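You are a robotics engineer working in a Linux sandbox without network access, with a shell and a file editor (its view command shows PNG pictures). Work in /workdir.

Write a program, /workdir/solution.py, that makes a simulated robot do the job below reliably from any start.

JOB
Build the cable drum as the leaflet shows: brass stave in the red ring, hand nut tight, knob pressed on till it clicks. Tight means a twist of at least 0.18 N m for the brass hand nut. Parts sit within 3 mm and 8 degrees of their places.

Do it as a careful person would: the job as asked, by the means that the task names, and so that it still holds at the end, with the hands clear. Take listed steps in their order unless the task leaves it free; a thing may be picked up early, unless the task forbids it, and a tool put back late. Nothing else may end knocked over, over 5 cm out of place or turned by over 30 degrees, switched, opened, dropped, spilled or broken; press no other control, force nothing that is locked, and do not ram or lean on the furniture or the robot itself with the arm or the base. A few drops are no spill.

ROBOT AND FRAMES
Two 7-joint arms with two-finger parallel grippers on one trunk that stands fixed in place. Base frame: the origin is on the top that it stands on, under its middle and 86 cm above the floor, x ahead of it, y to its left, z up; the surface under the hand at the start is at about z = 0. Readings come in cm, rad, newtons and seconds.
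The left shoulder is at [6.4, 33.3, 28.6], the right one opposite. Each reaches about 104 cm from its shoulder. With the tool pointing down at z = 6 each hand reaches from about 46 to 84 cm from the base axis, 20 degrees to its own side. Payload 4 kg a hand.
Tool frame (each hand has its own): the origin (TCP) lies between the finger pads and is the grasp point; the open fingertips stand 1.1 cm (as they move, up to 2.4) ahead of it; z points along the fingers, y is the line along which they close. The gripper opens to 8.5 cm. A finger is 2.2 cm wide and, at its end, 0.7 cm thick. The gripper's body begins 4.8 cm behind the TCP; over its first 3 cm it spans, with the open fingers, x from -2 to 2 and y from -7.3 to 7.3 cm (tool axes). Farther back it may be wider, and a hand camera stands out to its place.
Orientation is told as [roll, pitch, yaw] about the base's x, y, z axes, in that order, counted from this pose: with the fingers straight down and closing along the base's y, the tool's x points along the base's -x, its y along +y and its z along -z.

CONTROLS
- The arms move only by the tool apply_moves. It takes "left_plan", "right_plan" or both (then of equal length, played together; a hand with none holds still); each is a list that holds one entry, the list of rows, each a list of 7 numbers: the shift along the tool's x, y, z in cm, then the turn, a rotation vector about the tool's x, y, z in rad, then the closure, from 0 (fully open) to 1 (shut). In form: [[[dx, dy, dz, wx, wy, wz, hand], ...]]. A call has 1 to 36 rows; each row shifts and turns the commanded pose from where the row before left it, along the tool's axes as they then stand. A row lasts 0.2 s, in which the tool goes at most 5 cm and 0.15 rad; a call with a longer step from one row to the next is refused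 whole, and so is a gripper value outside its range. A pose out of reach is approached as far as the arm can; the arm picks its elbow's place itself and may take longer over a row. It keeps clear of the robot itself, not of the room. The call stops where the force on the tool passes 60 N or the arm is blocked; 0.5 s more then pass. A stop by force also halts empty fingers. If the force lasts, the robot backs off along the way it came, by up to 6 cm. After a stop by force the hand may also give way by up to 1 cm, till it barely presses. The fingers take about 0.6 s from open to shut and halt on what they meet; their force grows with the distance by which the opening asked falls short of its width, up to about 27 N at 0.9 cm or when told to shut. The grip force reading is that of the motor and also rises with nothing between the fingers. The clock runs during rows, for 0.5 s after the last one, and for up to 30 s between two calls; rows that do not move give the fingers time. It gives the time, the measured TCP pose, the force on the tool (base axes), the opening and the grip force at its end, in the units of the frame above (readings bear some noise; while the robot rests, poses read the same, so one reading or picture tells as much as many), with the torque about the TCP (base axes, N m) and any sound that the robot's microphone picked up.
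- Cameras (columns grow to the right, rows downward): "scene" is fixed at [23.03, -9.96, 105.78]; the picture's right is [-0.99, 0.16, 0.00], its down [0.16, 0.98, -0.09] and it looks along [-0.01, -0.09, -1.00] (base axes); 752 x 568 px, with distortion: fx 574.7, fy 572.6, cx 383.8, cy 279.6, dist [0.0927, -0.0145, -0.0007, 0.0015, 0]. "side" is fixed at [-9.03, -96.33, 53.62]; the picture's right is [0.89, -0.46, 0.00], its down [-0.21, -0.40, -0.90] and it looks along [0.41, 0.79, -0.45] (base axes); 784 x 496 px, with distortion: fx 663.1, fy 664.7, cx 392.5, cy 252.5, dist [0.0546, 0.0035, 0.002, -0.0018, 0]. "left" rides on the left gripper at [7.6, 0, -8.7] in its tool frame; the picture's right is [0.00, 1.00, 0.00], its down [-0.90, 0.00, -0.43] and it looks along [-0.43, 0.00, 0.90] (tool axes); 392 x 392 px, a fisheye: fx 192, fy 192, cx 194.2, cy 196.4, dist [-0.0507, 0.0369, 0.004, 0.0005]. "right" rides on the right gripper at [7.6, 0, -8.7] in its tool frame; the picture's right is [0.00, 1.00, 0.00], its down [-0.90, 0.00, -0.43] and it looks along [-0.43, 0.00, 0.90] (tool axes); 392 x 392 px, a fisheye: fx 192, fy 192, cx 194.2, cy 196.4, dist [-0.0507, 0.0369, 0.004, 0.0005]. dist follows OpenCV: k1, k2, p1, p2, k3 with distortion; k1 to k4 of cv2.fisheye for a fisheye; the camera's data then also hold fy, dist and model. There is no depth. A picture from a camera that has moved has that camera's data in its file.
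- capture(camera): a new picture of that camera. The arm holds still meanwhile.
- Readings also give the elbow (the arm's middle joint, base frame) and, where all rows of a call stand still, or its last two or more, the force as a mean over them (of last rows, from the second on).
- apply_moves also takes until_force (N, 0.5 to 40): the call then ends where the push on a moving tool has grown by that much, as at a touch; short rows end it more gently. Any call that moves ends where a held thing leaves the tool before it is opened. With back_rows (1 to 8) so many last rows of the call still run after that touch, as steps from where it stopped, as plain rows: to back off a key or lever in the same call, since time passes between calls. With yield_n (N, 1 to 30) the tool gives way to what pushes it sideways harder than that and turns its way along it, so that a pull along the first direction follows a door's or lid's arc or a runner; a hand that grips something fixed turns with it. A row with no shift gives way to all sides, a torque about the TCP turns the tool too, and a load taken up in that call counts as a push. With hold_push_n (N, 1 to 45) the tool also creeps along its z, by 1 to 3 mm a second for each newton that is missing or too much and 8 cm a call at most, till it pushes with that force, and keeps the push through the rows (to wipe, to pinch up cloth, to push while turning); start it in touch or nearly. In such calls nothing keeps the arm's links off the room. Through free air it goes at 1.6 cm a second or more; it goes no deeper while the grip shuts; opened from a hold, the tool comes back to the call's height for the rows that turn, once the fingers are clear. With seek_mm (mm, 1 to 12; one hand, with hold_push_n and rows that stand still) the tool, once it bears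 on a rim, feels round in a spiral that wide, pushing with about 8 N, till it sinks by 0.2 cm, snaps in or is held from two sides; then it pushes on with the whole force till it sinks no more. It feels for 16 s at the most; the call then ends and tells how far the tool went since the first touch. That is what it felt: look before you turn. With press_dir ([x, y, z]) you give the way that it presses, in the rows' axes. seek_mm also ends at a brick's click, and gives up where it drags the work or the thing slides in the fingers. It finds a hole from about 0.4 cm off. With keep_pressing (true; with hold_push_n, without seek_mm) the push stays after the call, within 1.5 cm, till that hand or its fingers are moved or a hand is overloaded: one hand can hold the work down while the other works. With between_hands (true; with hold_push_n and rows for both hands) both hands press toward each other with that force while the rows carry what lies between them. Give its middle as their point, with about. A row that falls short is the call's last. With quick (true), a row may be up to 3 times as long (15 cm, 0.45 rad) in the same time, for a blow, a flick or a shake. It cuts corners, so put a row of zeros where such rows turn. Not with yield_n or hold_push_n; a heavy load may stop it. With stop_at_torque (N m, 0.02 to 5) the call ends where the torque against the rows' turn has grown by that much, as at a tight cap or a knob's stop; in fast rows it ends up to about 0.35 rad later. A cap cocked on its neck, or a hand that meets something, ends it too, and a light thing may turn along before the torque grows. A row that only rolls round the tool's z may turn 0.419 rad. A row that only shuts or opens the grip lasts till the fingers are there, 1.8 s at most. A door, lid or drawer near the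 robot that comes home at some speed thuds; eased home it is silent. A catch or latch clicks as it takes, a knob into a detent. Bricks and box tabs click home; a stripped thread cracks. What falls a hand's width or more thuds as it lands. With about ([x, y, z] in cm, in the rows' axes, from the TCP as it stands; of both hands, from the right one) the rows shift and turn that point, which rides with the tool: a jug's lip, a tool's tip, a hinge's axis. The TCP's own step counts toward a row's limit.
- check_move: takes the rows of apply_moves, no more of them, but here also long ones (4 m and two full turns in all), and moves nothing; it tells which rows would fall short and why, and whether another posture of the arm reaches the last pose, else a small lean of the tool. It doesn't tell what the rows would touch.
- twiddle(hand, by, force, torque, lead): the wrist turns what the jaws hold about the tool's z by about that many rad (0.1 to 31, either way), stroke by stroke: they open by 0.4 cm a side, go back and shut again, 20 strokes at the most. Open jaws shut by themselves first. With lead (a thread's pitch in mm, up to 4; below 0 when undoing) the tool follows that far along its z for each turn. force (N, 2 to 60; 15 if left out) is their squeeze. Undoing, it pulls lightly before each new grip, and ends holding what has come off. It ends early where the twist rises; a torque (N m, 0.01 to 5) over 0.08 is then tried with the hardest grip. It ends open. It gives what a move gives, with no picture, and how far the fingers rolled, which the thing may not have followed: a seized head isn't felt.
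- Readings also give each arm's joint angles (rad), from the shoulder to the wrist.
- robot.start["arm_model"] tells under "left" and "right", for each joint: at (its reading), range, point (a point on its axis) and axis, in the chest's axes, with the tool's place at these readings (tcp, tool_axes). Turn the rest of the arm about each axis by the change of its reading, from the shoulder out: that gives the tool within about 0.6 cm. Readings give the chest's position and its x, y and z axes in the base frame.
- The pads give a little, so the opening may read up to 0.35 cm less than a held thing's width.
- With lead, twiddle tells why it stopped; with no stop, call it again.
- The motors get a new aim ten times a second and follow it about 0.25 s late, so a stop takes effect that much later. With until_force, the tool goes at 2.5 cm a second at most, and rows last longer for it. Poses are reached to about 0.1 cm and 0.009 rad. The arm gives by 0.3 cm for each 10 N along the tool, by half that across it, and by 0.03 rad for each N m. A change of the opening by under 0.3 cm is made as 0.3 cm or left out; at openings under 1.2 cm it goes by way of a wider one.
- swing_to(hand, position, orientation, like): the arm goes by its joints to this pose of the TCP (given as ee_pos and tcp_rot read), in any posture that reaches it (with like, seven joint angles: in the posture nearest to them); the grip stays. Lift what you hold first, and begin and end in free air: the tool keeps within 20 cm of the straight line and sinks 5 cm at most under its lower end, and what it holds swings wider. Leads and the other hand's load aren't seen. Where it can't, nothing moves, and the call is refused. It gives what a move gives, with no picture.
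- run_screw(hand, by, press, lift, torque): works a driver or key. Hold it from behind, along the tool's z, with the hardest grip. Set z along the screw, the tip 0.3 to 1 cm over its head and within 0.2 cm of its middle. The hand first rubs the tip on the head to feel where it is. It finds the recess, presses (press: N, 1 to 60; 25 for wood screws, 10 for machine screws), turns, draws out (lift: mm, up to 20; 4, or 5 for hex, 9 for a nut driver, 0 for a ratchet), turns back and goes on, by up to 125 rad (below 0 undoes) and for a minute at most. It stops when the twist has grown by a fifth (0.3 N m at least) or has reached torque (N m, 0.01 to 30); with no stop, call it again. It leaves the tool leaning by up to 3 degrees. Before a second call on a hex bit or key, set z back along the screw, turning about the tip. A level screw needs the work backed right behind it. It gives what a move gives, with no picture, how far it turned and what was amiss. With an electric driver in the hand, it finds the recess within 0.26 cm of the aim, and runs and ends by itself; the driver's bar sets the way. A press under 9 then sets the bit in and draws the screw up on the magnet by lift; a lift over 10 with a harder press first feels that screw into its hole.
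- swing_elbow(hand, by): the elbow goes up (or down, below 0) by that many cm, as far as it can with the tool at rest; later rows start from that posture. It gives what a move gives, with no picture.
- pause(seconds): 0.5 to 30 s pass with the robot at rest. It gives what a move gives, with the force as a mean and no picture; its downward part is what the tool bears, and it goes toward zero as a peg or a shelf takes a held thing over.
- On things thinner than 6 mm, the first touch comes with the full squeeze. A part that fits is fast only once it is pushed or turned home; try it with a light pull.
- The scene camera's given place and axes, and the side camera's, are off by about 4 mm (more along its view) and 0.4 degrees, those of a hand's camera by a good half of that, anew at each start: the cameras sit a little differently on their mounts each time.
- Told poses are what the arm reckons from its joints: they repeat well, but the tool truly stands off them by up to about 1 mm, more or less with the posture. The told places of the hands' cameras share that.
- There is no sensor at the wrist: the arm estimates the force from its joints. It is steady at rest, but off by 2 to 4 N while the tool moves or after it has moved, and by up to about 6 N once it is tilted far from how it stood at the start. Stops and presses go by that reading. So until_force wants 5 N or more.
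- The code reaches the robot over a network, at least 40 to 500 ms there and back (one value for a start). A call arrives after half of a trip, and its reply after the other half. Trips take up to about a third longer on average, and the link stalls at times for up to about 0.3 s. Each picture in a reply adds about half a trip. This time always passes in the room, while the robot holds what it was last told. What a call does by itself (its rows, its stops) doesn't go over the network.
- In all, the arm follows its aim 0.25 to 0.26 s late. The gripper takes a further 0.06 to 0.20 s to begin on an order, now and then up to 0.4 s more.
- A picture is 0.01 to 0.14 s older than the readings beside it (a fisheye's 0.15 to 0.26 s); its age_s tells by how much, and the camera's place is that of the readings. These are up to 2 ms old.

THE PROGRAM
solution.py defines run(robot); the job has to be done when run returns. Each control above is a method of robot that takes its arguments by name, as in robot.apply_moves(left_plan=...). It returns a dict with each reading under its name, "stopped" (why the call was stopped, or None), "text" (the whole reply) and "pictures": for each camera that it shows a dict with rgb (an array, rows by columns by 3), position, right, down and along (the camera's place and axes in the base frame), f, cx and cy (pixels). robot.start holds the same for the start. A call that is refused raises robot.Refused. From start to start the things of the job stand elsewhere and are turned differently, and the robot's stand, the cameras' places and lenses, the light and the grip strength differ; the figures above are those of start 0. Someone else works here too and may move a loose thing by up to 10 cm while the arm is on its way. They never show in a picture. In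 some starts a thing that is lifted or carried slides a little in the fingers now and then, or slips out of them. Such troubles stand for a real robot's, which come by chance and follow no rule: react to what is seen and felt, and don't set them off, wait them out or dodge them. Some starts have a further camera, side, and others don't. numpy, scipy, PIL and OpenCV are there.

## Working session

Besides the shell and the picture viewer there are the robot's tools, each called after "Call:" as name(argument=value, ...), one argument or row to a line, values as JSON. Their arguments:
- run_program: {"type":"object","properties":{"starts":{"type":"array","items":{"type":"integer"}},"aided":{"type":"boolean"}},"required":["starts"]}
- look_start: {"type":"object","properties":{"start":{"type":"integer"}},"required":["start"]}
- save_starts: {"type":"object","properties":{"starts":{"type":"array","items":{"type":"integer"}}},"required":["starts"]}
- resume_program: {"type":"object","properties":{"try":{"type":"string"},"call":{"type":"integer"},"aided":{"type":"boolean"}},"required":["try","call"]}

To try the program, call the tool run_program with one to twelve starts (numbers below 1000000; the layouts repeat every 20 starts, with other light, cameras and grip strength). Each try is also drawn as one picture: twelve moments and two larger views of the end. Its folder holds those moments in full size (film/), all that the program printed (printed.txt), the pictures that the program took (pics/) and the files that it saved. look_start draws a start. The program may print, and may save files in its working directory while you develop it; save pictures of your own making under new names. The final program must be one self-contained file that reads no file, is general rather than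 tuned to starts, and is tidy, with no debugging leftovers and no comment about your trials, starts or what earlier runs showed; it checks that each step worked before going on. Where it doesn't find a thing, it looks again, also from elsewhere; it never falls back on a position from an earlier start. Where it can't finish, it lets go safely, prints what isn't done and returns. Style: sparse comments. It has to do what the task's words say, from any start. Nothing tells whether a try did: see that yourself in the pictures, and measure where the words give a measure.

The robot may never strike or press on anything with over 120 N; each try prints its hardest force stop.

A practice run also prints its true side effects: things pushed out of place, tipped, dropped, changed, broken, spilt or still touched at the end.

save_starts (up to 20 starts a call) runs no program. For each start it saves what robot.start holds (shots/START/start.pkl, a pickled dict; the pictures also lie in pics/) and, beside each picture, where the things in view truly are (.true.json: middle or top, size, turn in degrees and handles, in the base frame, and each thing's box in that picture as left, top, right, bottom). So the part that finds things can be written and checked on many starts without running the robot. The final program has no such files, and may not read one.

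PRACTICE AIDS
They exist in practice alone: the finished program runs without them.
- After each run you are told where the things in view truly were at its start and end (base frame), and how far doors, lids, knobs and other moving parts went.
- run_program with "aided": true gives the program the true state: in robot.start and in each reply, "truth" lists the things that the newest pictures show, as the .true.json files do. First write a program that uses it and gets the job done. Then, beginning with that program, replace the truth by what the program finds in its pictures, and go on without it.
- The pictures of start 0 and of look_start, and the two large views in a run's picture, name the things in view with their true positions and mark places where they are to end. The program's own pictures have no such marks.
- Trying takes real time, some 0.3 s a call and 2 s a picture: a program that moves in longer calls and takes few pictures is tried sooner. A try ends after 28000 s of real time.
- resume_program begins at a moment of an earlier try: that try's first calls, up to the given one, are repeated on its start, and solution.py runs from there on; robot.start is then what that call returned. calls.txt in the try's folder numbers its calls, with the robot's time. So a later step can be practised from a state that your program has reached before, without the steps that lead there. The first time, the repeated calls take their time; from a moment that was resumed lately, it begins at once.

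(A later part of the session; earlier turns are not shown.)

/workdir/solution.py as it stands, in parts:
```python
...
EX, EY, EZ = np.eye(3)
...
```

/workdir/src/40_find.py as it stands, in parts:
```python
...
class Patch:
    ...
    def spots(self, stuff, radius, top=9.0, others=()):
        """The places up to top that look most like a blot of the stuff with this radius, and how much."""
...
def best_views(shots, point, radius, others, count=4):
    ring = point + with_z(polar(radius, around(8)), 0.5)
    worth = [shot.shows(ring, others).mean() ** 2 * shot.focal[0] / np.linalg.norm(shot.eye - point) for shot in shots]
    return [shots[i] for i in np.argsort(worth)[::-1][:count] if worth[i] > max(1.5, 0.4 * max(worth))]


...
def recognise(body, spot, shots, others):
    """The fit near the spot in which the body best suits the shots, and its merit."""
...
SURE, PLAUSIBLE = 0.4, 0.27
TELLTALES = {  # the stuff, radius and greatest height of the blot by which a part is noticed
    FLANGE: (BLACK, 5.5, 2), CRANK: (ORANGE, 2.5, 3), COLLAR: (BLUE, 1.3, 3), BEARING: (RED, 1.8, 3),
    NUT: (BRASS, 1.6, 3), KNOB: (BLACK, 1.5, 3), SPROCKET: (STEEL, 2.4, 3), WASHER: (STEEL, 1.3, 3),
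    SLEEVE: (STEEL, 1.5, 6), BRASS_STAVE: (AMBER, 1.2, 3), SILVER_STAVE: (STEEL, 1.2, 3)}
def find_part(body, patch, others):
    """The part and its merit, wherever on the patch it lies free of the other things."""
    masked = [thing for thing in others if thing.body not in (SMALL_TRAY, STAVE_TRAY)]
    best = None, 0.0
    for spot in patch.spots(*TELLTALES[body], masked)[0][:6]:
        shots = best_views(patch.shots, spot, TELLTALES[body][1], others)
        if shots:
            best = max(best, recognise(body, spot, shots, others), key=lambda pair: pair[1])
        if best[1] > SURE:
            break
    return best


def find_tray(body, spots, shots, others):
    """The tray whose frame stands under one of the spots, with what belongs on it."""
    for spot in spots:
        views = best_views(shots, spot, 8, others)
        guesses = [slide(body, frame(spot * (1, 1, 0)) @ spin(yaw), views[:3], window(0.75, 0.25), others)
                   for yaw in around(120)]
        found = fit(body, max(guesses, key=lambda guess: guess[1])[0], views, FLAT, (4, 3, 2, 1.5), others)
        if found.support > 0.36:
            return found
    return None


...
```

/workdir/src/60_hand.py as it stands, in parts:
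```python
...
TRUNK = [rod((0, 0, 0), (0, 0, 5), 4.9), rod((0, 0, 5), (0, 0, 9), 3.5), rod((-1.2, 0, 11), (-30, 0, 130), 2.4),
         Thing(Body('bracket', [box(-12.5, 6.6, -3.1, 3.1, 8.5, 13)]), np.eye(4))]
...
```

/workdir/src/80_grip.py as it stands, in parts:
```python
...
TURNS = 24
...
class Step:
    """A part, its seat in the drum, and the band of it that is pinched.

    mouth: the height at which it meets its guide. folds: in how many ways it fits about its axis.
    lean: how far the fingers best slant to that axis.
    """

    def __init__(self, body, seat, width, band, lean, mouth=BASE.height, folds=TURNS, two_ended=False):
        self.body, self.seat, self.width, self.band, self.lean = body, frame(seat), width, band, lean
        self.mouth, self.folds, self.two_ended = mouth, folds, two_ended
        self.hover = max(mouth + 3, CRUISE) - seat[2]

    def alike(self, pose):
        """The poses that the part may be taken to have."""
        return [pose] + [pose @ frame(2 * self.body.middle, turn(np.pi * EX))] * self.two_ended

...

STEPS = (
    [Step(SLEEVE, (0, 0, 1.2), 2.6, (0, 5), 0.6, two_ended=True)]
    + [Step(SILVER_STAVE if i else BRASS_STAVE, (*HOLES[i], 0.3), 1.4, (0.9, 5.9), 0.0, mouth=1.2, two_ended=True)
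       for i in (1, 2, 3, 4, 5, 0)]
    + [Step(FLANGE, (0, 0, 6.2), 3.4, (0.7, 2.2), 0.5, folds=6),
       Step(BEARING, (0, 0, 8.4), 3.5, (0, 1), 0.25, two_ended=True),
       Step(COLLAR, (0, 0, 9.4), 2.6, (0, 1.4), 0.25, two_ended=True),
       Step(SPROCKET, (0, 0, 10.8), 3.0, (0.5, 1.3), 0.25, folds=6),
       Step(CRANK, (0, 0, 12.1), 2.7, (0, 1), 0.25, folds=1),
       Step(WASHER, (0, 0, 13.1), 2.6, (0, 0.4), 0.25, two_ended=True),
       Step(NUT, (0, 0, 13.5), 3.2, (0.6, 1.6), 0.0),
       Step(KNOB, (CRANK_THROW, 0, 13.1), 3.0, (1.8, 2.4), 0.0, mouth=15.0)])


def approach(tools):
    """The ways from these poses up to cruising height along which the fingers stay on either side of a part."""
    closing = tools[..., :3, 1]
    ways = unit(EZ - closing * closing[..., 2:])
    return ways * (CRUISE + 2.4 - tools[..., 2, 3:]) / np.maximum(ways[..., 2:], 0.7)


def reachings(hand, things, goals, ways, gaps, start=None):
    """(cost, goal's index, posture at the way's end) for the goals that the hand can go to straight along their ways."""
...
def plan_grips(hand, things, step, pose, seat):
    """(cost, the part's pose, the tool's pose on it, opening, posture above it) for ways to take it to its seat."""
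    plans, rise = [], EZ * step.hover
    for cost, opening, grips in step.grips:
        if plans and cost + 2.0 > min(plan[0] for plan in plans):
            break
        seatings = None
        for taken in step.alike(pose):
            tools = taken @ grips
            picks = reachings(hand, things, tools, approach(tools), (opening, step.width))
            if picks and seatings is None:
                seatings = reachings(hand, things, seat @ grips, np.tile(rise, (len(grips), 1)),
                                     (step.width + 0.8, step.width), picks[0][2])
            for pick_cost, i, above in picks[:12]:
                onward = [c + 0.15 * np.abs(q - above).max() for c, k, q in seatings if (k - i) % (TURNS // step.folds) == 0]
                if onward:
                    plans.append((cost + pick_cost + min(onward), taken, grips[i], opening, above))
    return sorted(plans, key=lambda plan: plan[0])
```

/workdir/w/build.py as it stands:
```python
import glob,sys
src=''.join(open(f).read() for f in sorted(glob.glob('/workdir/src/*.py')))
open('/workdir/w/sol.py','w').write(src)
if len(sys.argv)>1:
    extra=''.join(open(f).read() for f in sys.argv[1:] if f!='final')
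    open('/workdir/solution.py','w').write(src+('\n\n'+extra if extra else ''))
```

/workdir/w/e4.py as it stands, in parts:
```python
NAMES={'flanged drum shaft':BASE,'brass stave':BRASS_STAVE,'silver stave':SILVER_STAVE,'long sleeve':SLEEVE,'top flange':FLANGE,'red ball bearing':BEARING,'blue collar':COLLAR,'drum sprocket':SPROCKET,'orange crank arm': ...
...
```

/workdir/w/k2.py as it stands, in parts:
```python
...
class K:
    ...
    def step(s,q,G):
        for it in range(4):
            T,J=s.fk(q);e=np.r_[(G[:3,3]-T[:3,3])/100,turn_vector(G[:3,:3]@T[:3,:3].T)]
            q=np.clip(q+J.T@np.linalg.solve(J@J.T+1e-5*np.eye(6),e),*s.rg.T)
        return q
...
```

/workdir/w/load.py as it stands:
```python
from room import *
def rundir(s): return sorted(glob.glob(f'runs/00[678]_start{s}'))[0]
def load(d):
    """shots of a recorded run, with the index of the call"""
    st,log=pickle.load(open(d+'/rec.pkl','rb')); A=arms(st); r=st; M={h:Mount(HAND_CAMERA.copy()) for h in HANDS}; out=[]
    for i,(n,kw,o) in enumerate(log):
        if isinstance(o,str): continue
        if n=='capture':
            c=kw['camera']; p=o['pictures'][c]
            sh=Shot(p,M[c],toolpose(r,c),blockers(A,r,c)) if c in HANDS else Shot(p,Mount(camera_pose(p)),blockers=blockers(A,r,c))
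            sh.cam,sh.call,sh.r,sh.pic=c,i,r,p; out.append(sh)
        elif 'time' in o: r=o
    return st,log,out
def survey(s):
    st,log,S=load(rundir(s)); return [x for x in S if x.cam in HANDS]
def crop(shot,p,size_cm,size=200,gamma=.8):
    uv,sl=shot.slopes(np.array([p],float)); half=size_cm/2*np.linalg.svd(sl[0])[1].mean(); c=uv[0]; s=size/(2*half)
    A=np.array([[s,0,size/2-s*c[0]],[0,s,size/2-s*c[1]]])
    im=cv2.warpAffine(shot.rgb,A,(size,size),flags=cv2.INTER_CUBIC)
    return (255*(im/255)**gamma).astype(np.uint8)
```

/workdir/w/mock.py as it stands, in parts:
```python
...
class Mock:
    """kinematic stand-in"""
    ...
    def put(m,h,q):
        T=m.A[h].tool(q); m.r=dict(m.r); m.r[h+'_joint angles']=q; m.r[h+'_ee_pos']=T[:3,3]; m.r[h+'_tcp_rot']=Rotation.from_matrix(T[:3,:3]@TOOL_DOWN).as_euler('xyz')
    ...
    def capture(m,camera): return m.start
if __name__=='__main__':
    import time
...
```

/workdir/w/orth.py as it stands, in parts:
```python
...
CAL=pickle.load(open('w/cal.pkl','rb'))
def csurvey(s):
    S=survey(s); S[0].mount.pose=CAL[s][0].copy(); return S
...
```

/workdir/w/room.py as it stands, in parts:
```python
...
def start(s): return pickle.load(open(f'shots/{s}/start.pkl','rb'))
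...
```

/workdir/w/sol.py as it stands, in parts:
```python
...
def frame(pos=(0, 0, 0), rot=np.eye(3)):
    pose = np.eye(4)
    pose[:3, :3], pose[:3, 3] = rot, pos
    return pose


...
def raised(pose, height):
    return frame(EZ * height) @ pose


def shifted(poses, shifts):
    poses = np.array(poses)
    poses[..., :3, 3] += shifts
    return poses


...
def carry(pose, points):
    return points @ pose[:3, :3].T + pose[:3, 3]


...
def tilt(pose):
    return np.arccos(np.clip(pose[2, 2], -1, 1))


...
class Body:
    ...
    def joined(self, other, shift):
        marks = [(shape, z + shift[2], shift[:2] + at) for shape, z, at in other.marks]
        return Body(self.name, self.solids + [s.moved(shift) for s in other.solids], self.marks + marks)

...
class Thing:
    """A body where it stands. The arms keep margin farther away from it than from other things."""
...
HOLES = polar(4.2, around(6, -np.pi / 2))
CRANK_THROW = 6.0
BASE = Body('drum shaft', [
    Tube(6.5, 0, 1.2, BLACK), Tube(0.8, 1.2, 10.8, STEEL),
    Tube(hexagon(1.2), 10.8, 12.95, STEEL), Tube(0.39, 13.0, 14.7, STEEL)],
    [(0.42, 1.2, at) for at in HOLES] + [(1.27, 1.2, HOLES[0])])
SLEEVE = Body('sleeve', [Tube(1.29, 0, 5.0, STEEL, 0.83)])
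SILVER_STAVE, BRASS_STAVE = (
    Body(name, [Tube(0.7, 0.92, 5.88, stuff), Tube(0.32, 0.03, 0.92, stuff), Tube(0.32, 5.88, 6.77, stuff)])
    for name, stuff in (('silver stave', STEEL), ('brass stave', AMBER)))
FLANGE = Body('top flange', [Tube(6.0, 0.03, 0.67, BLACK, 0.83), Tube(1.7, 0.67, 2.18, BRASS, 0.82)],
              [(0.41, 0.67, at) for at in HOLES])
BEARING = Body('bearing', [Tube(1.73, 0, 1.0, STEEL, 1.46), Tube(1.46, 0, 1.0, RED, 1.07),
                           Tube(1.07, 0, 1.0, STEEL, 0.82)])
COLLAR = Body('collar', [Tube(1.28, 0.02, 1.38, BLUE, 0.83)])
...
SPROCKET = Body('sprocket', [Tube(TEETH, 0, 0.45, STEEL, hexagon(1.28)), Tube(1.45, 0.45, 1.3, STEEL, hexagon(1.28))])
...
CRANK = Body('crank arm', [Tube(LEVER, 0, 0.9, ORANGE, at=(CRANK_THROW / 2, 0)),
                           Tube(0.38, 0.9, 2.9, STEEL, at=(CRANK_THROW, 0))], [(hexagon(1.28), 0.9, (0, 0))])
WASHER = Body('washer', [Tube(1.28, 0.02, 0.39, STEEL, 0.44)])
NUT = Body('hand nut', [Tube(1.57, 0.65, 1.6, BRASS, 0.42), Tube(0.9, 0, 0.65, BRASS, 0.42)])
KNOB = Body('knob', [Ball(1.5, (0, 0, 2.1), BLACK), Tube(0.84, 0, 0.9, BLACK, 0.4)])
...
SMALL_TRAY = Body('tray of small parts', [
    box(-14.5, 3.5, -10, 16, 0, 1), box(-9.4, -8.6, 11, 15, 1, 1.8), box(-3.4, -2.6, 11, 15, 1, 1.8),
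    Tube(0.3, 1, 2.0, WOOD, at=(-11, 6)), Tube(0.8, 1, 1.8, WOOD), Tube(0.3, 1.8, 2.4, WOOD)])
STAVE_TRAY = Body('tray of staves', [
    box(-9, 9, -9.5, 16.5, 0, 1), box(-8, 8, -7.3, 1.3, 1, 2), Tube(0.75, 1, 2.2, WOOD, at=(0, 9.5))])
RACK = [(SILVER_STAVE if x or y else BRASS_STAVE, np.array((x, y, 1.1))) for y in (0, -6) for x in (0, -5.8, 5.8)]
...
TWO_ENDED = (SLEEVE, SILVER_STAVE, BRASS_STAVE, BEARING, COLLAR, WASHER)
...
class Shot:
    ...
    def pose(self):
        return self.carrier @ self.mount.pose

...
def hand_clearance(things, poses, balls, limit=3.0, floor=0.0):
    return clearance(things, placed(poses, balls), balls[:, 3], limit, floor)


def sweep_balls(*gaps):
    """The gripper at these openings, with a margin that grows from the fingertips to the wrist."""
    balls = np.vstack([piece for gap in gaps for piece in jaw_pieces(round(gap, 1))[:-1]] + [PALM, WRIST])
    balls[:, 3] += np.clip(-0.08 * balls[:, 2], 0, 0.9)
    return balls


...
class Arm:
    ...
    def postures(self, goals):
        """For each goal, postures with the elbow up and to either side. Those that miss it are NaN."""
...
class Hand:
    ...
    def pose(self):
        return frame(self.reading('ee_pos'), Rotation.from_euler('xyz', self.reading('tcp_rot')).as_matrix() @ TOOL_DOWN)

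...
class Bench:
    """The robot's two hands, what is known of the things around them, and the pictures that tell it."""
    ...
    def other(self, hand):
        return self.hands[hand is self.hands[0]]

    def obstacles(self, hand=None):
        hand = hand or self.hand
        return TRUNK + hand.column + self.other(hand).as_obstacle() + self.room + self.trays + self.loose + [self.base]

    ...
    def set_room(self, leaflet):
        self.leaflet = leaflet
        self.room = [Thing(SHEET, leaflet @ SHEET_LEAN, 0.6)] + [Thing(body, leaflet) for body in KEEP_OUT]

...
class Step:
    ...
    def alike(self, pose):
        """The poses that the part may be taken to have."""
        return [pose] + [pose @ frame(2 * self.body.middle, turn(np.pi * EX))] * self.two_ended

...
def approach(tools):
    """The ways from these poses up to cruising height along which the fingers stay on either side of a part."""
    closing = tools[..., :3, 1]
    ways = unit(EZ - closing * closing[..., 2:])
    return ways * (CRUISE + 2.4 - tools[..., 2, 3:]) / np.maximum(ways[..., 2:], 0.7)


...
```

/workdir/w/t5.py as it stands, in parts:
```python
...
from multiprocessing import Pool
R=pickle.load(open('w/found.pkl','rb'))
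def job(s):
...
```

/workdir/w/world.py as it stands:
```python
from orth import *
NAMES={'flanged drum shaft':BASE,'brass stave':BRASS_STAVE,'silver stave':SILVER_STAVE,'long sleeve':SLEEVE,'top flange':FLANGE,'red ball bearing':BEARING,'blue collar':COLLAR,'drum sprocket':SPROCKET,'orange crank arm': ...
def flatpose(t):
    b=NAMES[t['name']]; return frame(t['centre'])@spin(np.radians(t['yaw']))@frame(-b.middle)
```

View /workdir/start0/pics/000_scene.png

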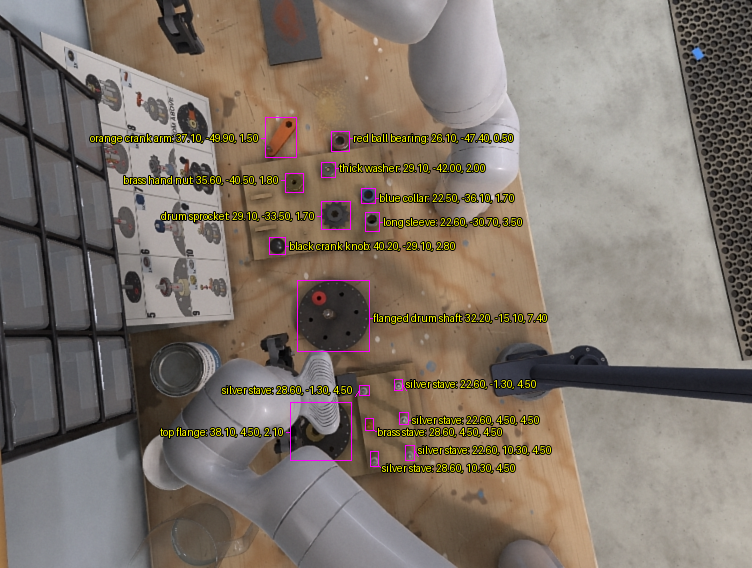

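```bash
cd /workdir && python3 - <<'E'
import re
p='src/80_grip.py'; s=open(p).read()
s=s.replace("""    def __init__(self, body, seat, width, band, lean, mouth=BASE.height, folds=TURNS, two_ended=False):
        self.body, self.seat, self.width, self.band, self.lean = body, frame(seat), width, band, lean
        self.mouth, self.folds, self.two_ended = mouth, folds, two_ended
""","""    def __init__(self, body, seat, width, band, lean, mouth=BASE.height, folds=TURNS, early=0.0):
        self.body, self.seat, self.width, self.band, self.lean = body, frame(seat), width, band, lean
        self.mouth, self.folds, self.early = mouth, folds, early
""")
s=s.replace("""    lean: how far the fingers best slant to that axis.
""","""    lean: how far the fingers best slant to that axis. early: how far above its seat it may be let go.
""")
s=s.replace("* self.two_ended","* (self.body in TWO_ENDED)")
a=s.index('STEPS = ('); b=s.index('def approach')
s=s[:a]+'''STEPS = (
    [Step(SLEEVE, (0, 0, 1.2), 2.6, (0, 5), 0.6)]
    + [Step(SILVER_STAVE if i else BRASS_STAVE, (*HOLES[i], 0.3), 1.4, (0.9, 5.9), 0.0, mouth=1.2)
       for i in (1, 2, 3, 4, 5, 0)]
    + [Step(FLANGE, (0, 0, 6.2), 3.4, (0.7, 2.2), 0.5, folds=6),
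       Step(BEARING, (0, 0, 8.4), 3.5, (0, 1), 0.25),
       Step(COLLAR, (0, 0, 9.4), 2.6, (0, 1.4), 0.25),
       Step(SPROCKET, (0, 0, 10.8), 2.9, (0.45, 1.3), 0.25, folds=6),
       Step(CRANK, (0, 0, 12.1), 2.7, (0, 0.9), 0.25, folds=1),
       Step(WASHER, (0, 0, 13.0), 2.6, (0, 0.4), 0.25, early=0.35),
       Step(NUT, (0, 0, 13.4), 3.2, (0.65, 1.6), 0.0, early=0.7),
       Step(KNOB, (CRANK_THROW, 0, 13.0), 3.0, (1.8, 2.4), 0.0, mouth=15.0, early=0.5)])


'''+s[b:]
s=s.replace("seatings = reachings(hand, things, seat @ grips,","seatings = reachings(hand, things, raised(seat, step.early) @ grips,")
open(p,'w').write(s)
E
python3 w/build.py; cat w/orth.py; cat > w/t9.py <<'E'
from world import *
from mock import Mock
import time
from multiprocessing import Pool
R=pickle.load(open('w/found.pkl','rb'))
def setup(s):
    st,log,S=load(rundir(s)); m=Mock(s); m.r=dict(S[-1].r); b=Bench(m); b.link.readings=m.r
    r=R[s]; b.set_room(r['leaflet']); b.base=Thing(BASE,CAL[s][1]); b.hand=min(b.hands,key=lambda h:np.linalg.norm(h.arm.shoulder-b.base.middle))
    b.trays=[Thing(STAVE_TRAY,r['trays'][0]),Thing(SMALL_TRAY,r['trays'][1])]
    b.loose=[Thing(x,r['trays'][0]@frame(a)) for x,a in RACK]+[Thing(x,r[x.name]) for x in (WASHER,FLANGE,CRANK,COLLAR,BEARING,NUT,SPROCKET,KNOB,SLEEVE) if x.name in r]
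    return m,b
def job(s):
    m,b=setup(s); h=b.hand; line=f'{s:2d}'; t0=time.time()
    for st in STEPS:
        best=None
        for part in [t for t in b.loose if t.body is st.body]:
            P=plan_grips(h,[t for t in b.obstacles() if t is not part],st,part.pose,b.base.pose@st.seat)
            if P: best=P[0]; break
        if best: line+=f' {st.body.name[:3]}{best[0]:.0f}/{np.degrees(np.arcsin(best[2][2,0])) if best[2][2,2]<0 else np.sign(best[2][2,0])*(180-abs(np.degrees(np.arcsin(best[2][2,0])))):.0f}'+('n' if best[3]<st.width+1 else ''); m.put(h.side,best[4]); b.link.readings=m.r
        else: line+=f' {st.body.name[:3]}:NONE'
        if part in b.loose: b.loose.remove(part)
        b.base=Thing(b.base.body.joined(st.body,st.seat[:3,3]),b.base.pose)
    print(line,f'{time.time()-t0:.0f}s',flush=True)
if __name__=='__main__':
    ss=eval(sys.argv[1]) if len(sys.argv)>1 else range(20)
    with Pool(2) as p: p.map(job,ss,1)
E
export OMP_NUM_THREADS=1; timeout 550 python3 w/t9.py
```

```text
from load import *
CAL=pickle.load(open('w/cal.pkl','rb'))
def csurvey(s):
    S=survey(s); S[0].mount.pose=CAL[s][0].copy(); return S
def ortho(S,pose,x,y,z,pitch=0.05,best=2):
    X,Y=np.meshgrid(np.arange(*x,pitch),np.arange(*y,pitch)[::-1]); P=carry(pose,np.stack([X,Y,X*0+z],-1)).reshape(-1,3)
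    tot=np.zeros((len(P),3));w=np.zeros(len(P))+1e-30
    for sh in S:
        d=sh.eye-P; r=np.linalg.norm(d,axis=1); k=sh.shows(P)*(d[:,2]/r/r*25)**12
        tot+=sample(sh.rgb.astype(np.float32),sh.project(P))*k[:,None]; w+=k
    return (255*(tot/w[:,None]/255).clip(0,1)**.8).reshape(X.shape+(3,)).astype(np.uint8)
def tr(s,name): return [t for t in truth(s) if name in t['name']]
 0 sle3/30 sil2/0 sil2/0 sil2/-15 sil3/-15 sil2/0 bra1/0 top3/30 bea4/15 col4/30 spr4/15 cra4/0 was3/15 han1/0 kno1/0 28s
 1 sle:NONE sil4/-45 sil2/-15 sil2/-15 sil2/0 sil2/0 bra3/30 top3/30 bea4/15 col4/15 spr3/15 cra5/15 was3/15 han3/45 kno1/0 74s
 3 sle5/60 sil2/0 sil2/0 sil2/0 sil2/0 sil1/0 bra2/0 top3/30 bea:NONE col:NONE spr3/0 cra:NONE was3/0 han1/0 kno5/-45 27s
 2 sle5/45 sil4/-30 sil2/-15 sil2/-15 sil2/0 sil2/0 bra3/30 top3/30 bea5/15 col3/15 spr3/0 cra4/-15 was3/15 han2/-15 kno1/0 75s
 5 sle3/30 sil1/0 sil1/0 sil1/0 sil2/0 sil2/0 bra2/-15 top3/30 bea3/0 col4/15 spr3/15 cra5/0 was3/15 han1/0 kno8/-60n 18s
 4 sle2/30 sil3/-15 sil2/-15 sil2/0 sil1/0 sil2/0 bra3/0 top3/30 bea4/15 col3/0 spr3/15 cra5/15 was3/15 han2/-15 kno4/-75 42s
 6 sle3/30 sil2/15 sil4/-45 sil2/-15 sil2/-15 sil2/0 bra1/0 top3/45 bea:NONE col3/15 spr3/15 cra4/0 was3/15 han1/0 kno1/0 55s
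 7 sle:NONE sil3/-15 sil3/0 sil2/0 sil1/0 sil2/0 bra2/-15 top3/30 bea5/30 col4/15 spr4/30 cra5/0 was3/-15 han1/-15 kno5/60 53s
 9 sle2/30 sil2/0 sil2/15 sil4/-45 sil3/-15 sil2/0 bra2/0 top3/45 bea5/15 col6/45 spr3/15 cra:NONE was3/15 han1/0 kno1/0 61s
 8 sle2/30 sil3/-15 sil3/-15 sil6/-60 sil3/-30 sil2/0 bra2/0 top4/30 bea4/15 col4/15 spr3/15 cra5/15n was3/15 han2/0 kno1/0 101s
11 sle6/60 sil2/0 sil2/0 sil2/0 sil2/0 sil2/0 bra2/0 top4/30 bea3/0 col3/15 spr4/15 cra4/0 was3/15 han2/15 kno1/0 26s
12 sle:NONE sil3/-15 sil1/0 sil1/0 sil2/0 sil2/0 bra2/0 top3/45 bea:NONE col5/15 spr3/15 cra:NONE was3/15 han1/0 kno2/0 29s
10 sle4/45 sil2/-15 sil2/-15 sil4/-30 sil3/-30 sil2/-15 bra2/-15 top4/30 bea5/-15 col4/-15 spr4/15 cra:NONE was3/15 han2/-15 kno1/0 84s
14 sle3/30 sil2/-15 sil2/0 sil1/0 sil2/0 sil2/0 bra2/-15 top3/30 bea6/-30 col3/0 spr3/0 cra3/15 was3/15 han2/-15 kno2/15 13s
13 sle6/60 sil2/0 sil2/0 sil2/0 sil2/0 sil2/0 bra1/0 top3/30 bea5/15 col4/15 spr4/0 cra5/-15 was3/15 han1/0 kno7/-105 41s
16 sle2/30 sil1/0 sil1/0 sil2/0 sil2/-15 sil2/0 bra2/0 top3/45 bea7/45 col3/15 spr4/0 cra4/15 was3/15 han1/0 kno3/45 18s
15 sle2/30 sil2/0 sil2/0 sil2/-15 sil3/-15 sil4/45 bra3/15 top3/30 bea4/-15 col:NONE spr3/15 cra3/15 was3/15 han2/0 kno1/0 70s
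18 sle8/60 sil2/0 sil2/0 sil2/0 sil3/0 sil2/0 bra2/0 top4/30 bea5/-15 col4/-15 spr3/15 cra:NONE was3/15 han1/0 kno3/-15 48s
17 sle5/45 sil2/0 sil2/0 sil2/0 sil3/-30 sil3/-30 bra2/0 top5/-45 bea5/-30 col4/-30 spr3/15 cra3/15 was3/15 han1/0 kno1/0 80s
19 sle6/60 sil2/0 sil1/0 sil2/0 sil3/0 sil2/-15 bra2/-15 top3/30 bea5/-15 col7/-60 spr3/0 cra5/0 was3/15 han1/0 kno5/60 54s
```

```bash
cd /workdir && python3 - <<'E'
p='src/40_find.py'; s=open(p).read()
old=s[s.index("    best = None, 0.0\n    for spot in patch.spots"):s.index("def find_tray")]
new='''    spots, scores = patch.spots(*TELLTALES[body], masked)
    best = None, 0.0
    for spot, share in zip(spots[:6], scores / max(scores[0], 0.02)):
        shots = best_views(patch.shots, spot, TELLTALES[body][1], others)
        if shots and share > 0.45:
            found, worth = recognise(body, spot, shots, others)
            best = max(best, (found, worth * share ** 0.3), key=lambda pair: pair[1])
        if best[1] > SURE:
            break
    return best


'''
s=s.replace(old,new); open(p,'w').write(s)
E
python3 w/build.py; export OMP_NUM_THREADS=1; timeout 570 python3 w/t5.py
```

```text
0 top67 cra53 col55 bea41 han42 spr40 kno46 sle55 13s
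1 top52 cra52 col39 bea36 han38 spr34 kno37 sle35 16s
2 top58 cra55 col57 bea51 han40 spr32[d0.1 t0/0 y-30] kno39 sle50 17s
3 top64 cra47 col56 bea39 han46 spr31 kno46 sle51 14s
4 top65 cra40 col59 bea38 han39 spr38 kno46 sle54 15s
5 top66 cra48 col58 bea46 han43 spr42 kno44 sle61 15s
6 top60 cra50 col57 bea46 han34 spr40 kno46 sle56 12s
7 top63 cra47 col44 bea47 han40 spr41 kno35 sle40 15s
8 top62 cra54 col53 bea43 han42 spr44 kno45 sle55 14s
9 top52 cra54 col44 bea53 han44 spr42 kno43 sle57 12s
10 top60 cra56 col60 bea53 han46 spr41 kno37 sle43 16s
11 top65 cra53[d0.2 t0/0 y-1] col49 bea48 han29 spr38 kno47 sle53 18s
12 top64 cra48[d0.2 t31/29 y-1] col47 bea38 han31 spr40 kno42 sle40 15s
13 top55 cra54 col61 bea53 han50 spr42 kno35 sle49 17s
14 top56 cra47 col53 bea36 han28[d0.1 t35/39 y0] spr32[d0.1 t0/0 y-30] kno35 sle48 11s
15 top59 cra52 col37 bea29 han33 spr34 kno42 sle57 14s
16 top47 cra50[d0.2 t9/8 y1] col54 bea36 han41[d0.2 t0/0 y0] spr35 kno42 sle47 13s
17 top50 cra53 col55 bea37 han42 spr38 kno40 sle44 17s
18 top63 cra56 col60 bea52 han50 spr41 kno41 sle42 15s
19 top68 cra49 col47 bea41 han45 spr36 kno37 sle50 18s
```

```bash
cd /workdir && export OMP_NUM_THREADS=1; sed -i 's/    for st in STEPS:/    for st in STEPS:\n        if len(sys.argv)>2 and st.body in (SILVER_STAVE,BRASS_STAVE): b.loose.remove([t for t in b.loose if t.body is st.body][0]); b.base=Thing(b.base.body.joined(st.body,st.seat[:3,3]),b.base.pose); continue/' w/t9.py; timeout 550 python3 w/t9.py "[1,3,6,7,9,10,12,15,18]" x
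cat > w/t10.py <<'E'
from t9 import *
ims=[]
for s,name in eval(sys.argv[1]):
    body=[x for x in NAMES.values() if x.name.startswith(name)][0]; p=R[s][body.name]; S=csurvey(s); c=carry(p,body.middle)
    v=best_views(S,c,4,[],2)
    for sh in v[:1]:
        im=np.ascontiguousarray(crop(sh,c,18,300)); cv2.putText(im,f'{s} {name} t{np.degrees(tilt(p)):.0f}',(3,14),0,.5,(255,255,0),1); ims.append(im)
while len(ims)%4: ims.append(ims[0]*0)
cv2.imwrite('pics/v.png',np.vstack([np.hstack(ims[i:i+4]) for i in range(0,len(ims),4)])[...,::-1])
E
```

```text
 1 sle5/60 top3/45 bea4/15 col4/15 spr3/15 cra5/15 was3/15 han3/45 kno1/0 29s
 3 sle5/60 top4/30 bea7/-30 col:NONE spr3/0 cra:NONE was3/0 han1/0 kno4/-45 31s
 6 sle3/30 top3/45 bea:NONE col3/15 spr3/15 cra4/0 was3/15 han1/0 kno1/0 16s
 9 sle2/30 top3/45 bea5/15 col6/45 spr3/15 cra:NONE was3/15 han1/0 kno1/0 15s
 7 sle:NONE top3/30 bea5/30 col4/15 spr4/30 cra5/0 was3/-15 han1/-15 kno5/60 34s
10 sle4/45 top3/45 bea4/15 col4/30 spr3/15 cra:NONE was3/15 han2/30 kno1/0 23s
12 sle6/60 top3/45 bea8/-45 col5/0 spr3/15 cra:NONE was3/15 han1/0 kno2/0 33s
15 sle2/30 top3/45 bea4/-15 col:NONE spr3/15 cra3/15 was3/15 han2/0 kno1/0 15s
18 sle8/60 top4/30 bea5/-15 col4/-15 spr3/15 cra:NONE was3/15 han1/0 kno3/-15 33s
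```

```bash
cd /workdir && python3 w/t10.py "[(3,'col'),(3,'cra'),(6,'bea'),(9,'cra'),(7,'sle'),(10,'cra'),(12,'cra'),(15,'col'),(18,'cra'),(12,'bea'),(5,'kno'),(13,'kno')]"
```

```text
(no output)
```

View /workdir/pics/v.png

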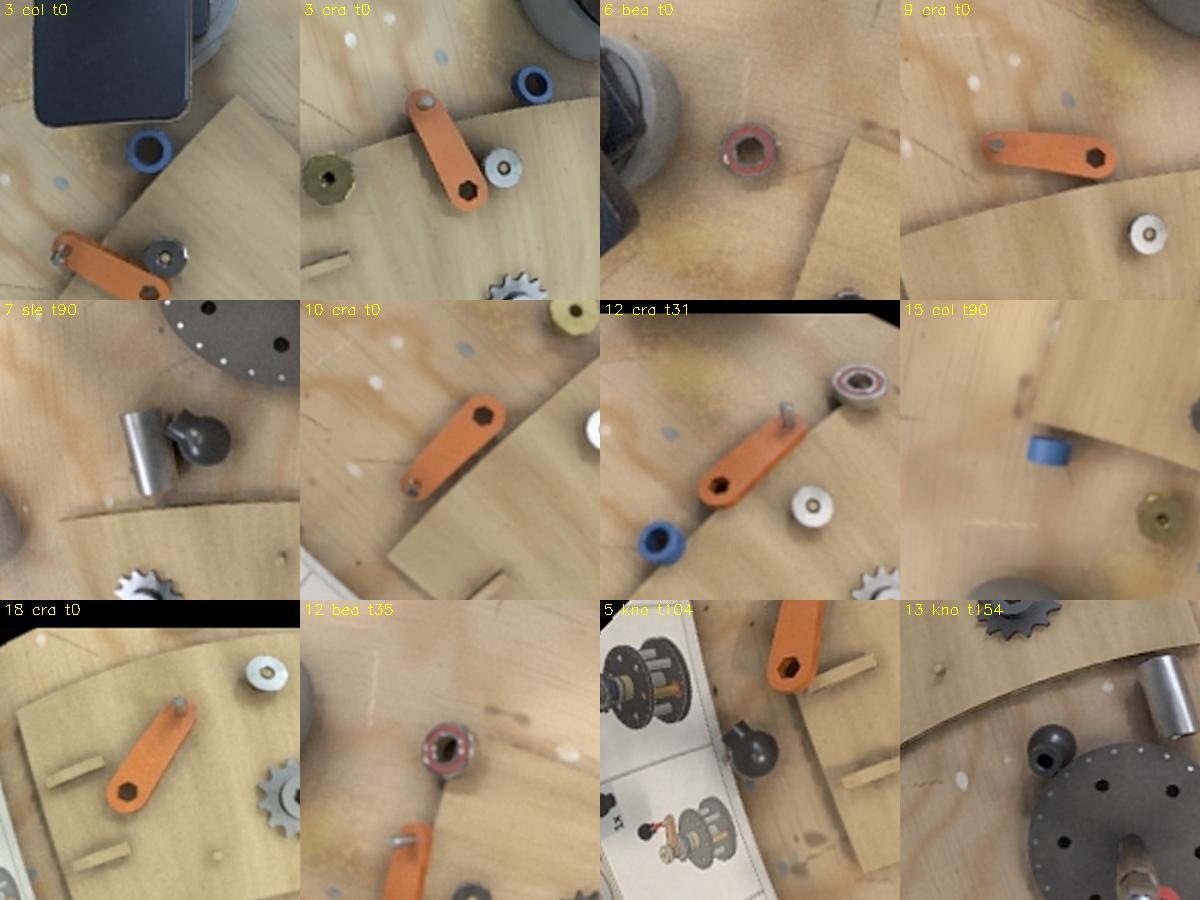

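```bash
cd /workdir && cat > w/t11.py <<'E'
from t9 import *
def job2(a):
    s,name=a; m,b=setup(s); h=b.hand
    for st in STEPS:
        part=[t for t in b.loose if t.body is st.body][0]
        if st.body.name.startswith(name): break
        b.loose.remove(part); b.base=Thing(b.base.body.joined(st.body,st.seat[:3,3]),b.base.pose)
    things=[t for t in b.obstacles() if t is not part]; out={}
    for cost,op,grips in st.grips:
        g=grips[0]; lean=round(np.degrees(np.arctan2(g[2,0],-g[2,2])))
        o=out.setdefault(lean,[0,0,0,0,-9]); o[0]+=1
        for taken in st.alike(part.pose):
            tools=taken@grips; cl=hand_clearance(things,tools,sweep_balls(op,st.width),.5).max(); o[1]+=cl>.1; o[4]=max(o[4],round(cl,2))
            if cl>.1: o[2]+=bool(reachings(h,things,tools,approach(tools),(op,st.width)))
        if o[2] and o[3]<3: o[3]+=bool(reachings(h,things,raised(b.base.pose@st.seat,st.early)@grips,np.tile(EZ*st.hover,(len(grips),1)),(st.width+.8,st.width)))
    print(s,name,part.middle,{k:tuple(map(lambda x:float(x) if isinstance(x,float) else int(x),v)) for k,v in sorted(out.items()) if v[4]>-.3},flush=True)
if __name__=='__main__':
    with Pool(2) as p: p.map(job2,eval(sys.argv[1]),1)
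E
export OMP_NUM_THREADS=1; python3 w/t11.py "[(3,'col'),(3,'cra'),(6,'bea'),(9,'cra'),(7,'sle'),(10,'cra'),(12,'cra'),(15,'col'),(18,'cra')]"
```

```text
3 cra [16.396 -2.374  2.449] {-45: (70, 0, 0, 0, -0.27), -30: (72, 0, 0, 0, -0.19), -15: (72, 0, 0, 0, -0.23), 0: (72, 0, 0, 0, -0.22), 15: (72, 0, 0, 0, -0.23), 30: (72, 0, 0, 0, -0.19), 45: (70, 0, 0, 0, -0.27), 60: (32, 0, 0, 0, -0.18)}
3 col [9.024 0.243 0.68 ] {-45: (36, 0, 0, 0, -0.08), -30: (36, 4, 0, 0, 0.29), 30: (36, 4, 0, 0, 0.27), 45: (36, 3, 0, 0, 0.16)}
6 bea [7.162 6.537 0.498] {-45: (36, 0, 0, 0, 0.05), -30: (36, 2, 0, 0, 0.16), -15: (36, 2, 0, 0, 0.11), 15: (36, 2, 0, 0, 0.11), 30: (36, 2, 0, 0, 0.16), 45: (36, 0, 0, 0, 0.05), 60: (30, 0, 0, 0, -0.12)}
9 cra [18.163 -1.52   1.449] {-30: (72, 0, 0, 0, -0.27), -15: (72, 0, 0, 0, -0.26), 0: (72, 0, 0, 0, -0.28), 15: (72, 0, 0, 0, -0.26), 30: (72, 0, 0, 0, -0.27)}
10 cra [20.971 -3.045  1.45 ] {}
12 cra [16.01   2.511  1.759] {}
15 col [ 9.753 10.277  1.283] {-105: (28, 12, 0, 0, 0.5), -90: (24, 10, 1, 0, 0.5), -75: (28, 10, 0, 0, 0.48), -60: (34, 14, 0, 0, 0.5), -45: (36, 12, 0, 0, 0.5), -30: (36, 6, 0, 0, 0.26), 45: (36, 10, 0, 0, 0.5), 60: (34, 14, 0, 0, 0.5), 75: (28, 12, 0, 0, 0.5), 90: (24, 10, 2, 0, 0.5), 105: (28, 10, 0, 0, 0.48)}
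18 cra [27.453  3.172  2.45 ] {-45: (70, 0, 0, 0, -0.28), -30: (72, 0, 0, 0, 0.05), -15: (72, 0, 0, 0, -0.02), 0: (72, 0, 0, 0, -0.02), 15: (72, 0, 0, 0, -0.02), 30: (72, 0, 0, 0, 0.05), 45: (70, 0, 0, 0, 0.0)}
7 sle [ 23.399 -26.562   1.289] {-105: (90, 0, 0, 0, -0.08), -90: (72, 0, 0, 0, -0.23), -75: (88, 1, 0, 0, 0.15), -60: (100, 2, 0, 0, 0.2), -45: (102, 3, 0, 0, 0.28), -30: (108, 0, 0, 0, -0.03), 45: (102, 0, 0, 0, -0.11), 60: (100, 2, 0, 0, 0.2), 75: (88, 1, 0, 0, 0.15), 90: (72, 0, 0, 0, -0.23), 105: (90, 0, 0, 0, -0.08)}
```

```bash
cd /workdir && cat > w/t12.py <<'E'
from t9 import *
def job2(a):
    s,name=a; m,b=setup(s); txt=f'{s} {name}\n'
    for st in STEPS:
        part=[t for t in b.loose if t.body is st.body][0]
        if st.body.name.startswith(name): break
        b.loose.remove(part); b.base=Thing(b.base.body.joined(st.body,st.seat[:3,3]),b.base.pose)
    for h in b.hands:
        things=[t for t in TRUNK+h.column+b.other(h).column+b.room+b.trays+b.loose+[b.base] if t is not part]; out={}
        for cost,op,grips in st.grips:
            g=grips[0]; lean=round(np.degrees(np.arctan2(g[2,0],-g[2,2])))
            for j,taken in enumerate(st.alike(part.pose)):
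                o=out.setdefault((lean,j),np.zeros(len(grips),int)); tools=taken@grips; B=sweep_balls(op,st.width); W=approach(tools)
                lv=(hand_clearance(things,tools,B,.5)>.1)*1
                if not lv.any(): continue
                lv+=(lv==1)&(np.min([hand_clearance(things,shifted(tools,W*k),B,.5) for k in (.1,.25,.45,.7,1)],0)>.1)
                lv+=(lv==2)&~np.isnan(h.arm.postures(tools)[...,0]).all(1)
                for c,i,q in reachings(h,things,tools,W,(op,st.width)): lv[i]=4
                np.maximum(o,lv,out=o)
        txt+=h.side+' '+' '.join(f"{k}:{''.join(map(str,v)).replace('0','.')}" for k,v in sorted(out.items()) if v.any())+'\n'
    print(txt,flush=True)
if __name__=='__main__':
    with Pool(2) as p: p.map(job2,eval(sys.argv[1]),1)
E
export OMP_NUM_THREADS=1; python3 w/t12.py "[(3,'col'),(6,'bea'),(15,'col'),(7,'sle')]"; python3 -c "
import pickle,numpy as np
st=pickle.load(open('shots/3/start.pkl','rb'));print(np.round(st['arm_model']['left']['range'],2).tolist(),np.round(st['arm_model']['left']['point'],1).tolist())"
```

```text
6 bea
left (-30, 0):...........1132222.22... (-15, 0):............1........... (15, 0):1....................... (30, 0):132222.22..............1
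right (-30, 0):...........1134443.34... (-15, 0):............1........... (15, 0):1....................... (30, 0):134443.34..............1

3 col
left (-30, 0):...............1........ (30, 0):...1.................... (45, 0):...1....................
right (-30, 0):...............1........ (30, 0):...1.................... (45, 0):...1....................

15 col
left (-105, 0):..............22........ (-90, 0):.............4.2........ (-75, 1):.........22............. (-60, 1):.........12............. (-45, 1):.........22............. (-30, 1):.........2.............. (45, 1):.....................22. (60, 1):.....................12. (75, 1):.....................22. (90, 1):.....................2.4 (105, 0):..22....................
right (-105, 0):..............44........ (-90, 0):.............4.4........ (-75, 1):.........44............. (-60, 1):.........14............. (-45, 1):.........44............. (-30, 1):.........2.............. (45, 1):.....................44. (60, 1):.....................14. (75, 1):.....................44. (90, 1):.....................4.4 (105, 0):..44....................

7 sle
left (-75, 1):..................1..... (-60, 1):.................21..... (-45, 1):..................2..... (60, 1):.....22................. (75, 1):......1.................
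right (-75, 1):..................1..... (-60, 1):.................21..... (-45, 1):..................2..... (60, 1):.....22................. (75, 1):......1.................

[[-3.05, 3.05], [-2.2, 2.2], [-3.05, 3.05], [0.03, 2.53], [-3.05, 3.05], [-2.04, 2.04], [-3.05, 3.05]] [[6.0, 33.0, -12.8], [5.7, 33.4, 0.0], [12.4, 39.0, 19.2], [20.0, 43.6, 38.2], [35.0, 57.1, 33.0], [42.4, 64.2, 30.3], [42.4, 64.2, 13.6]]
```

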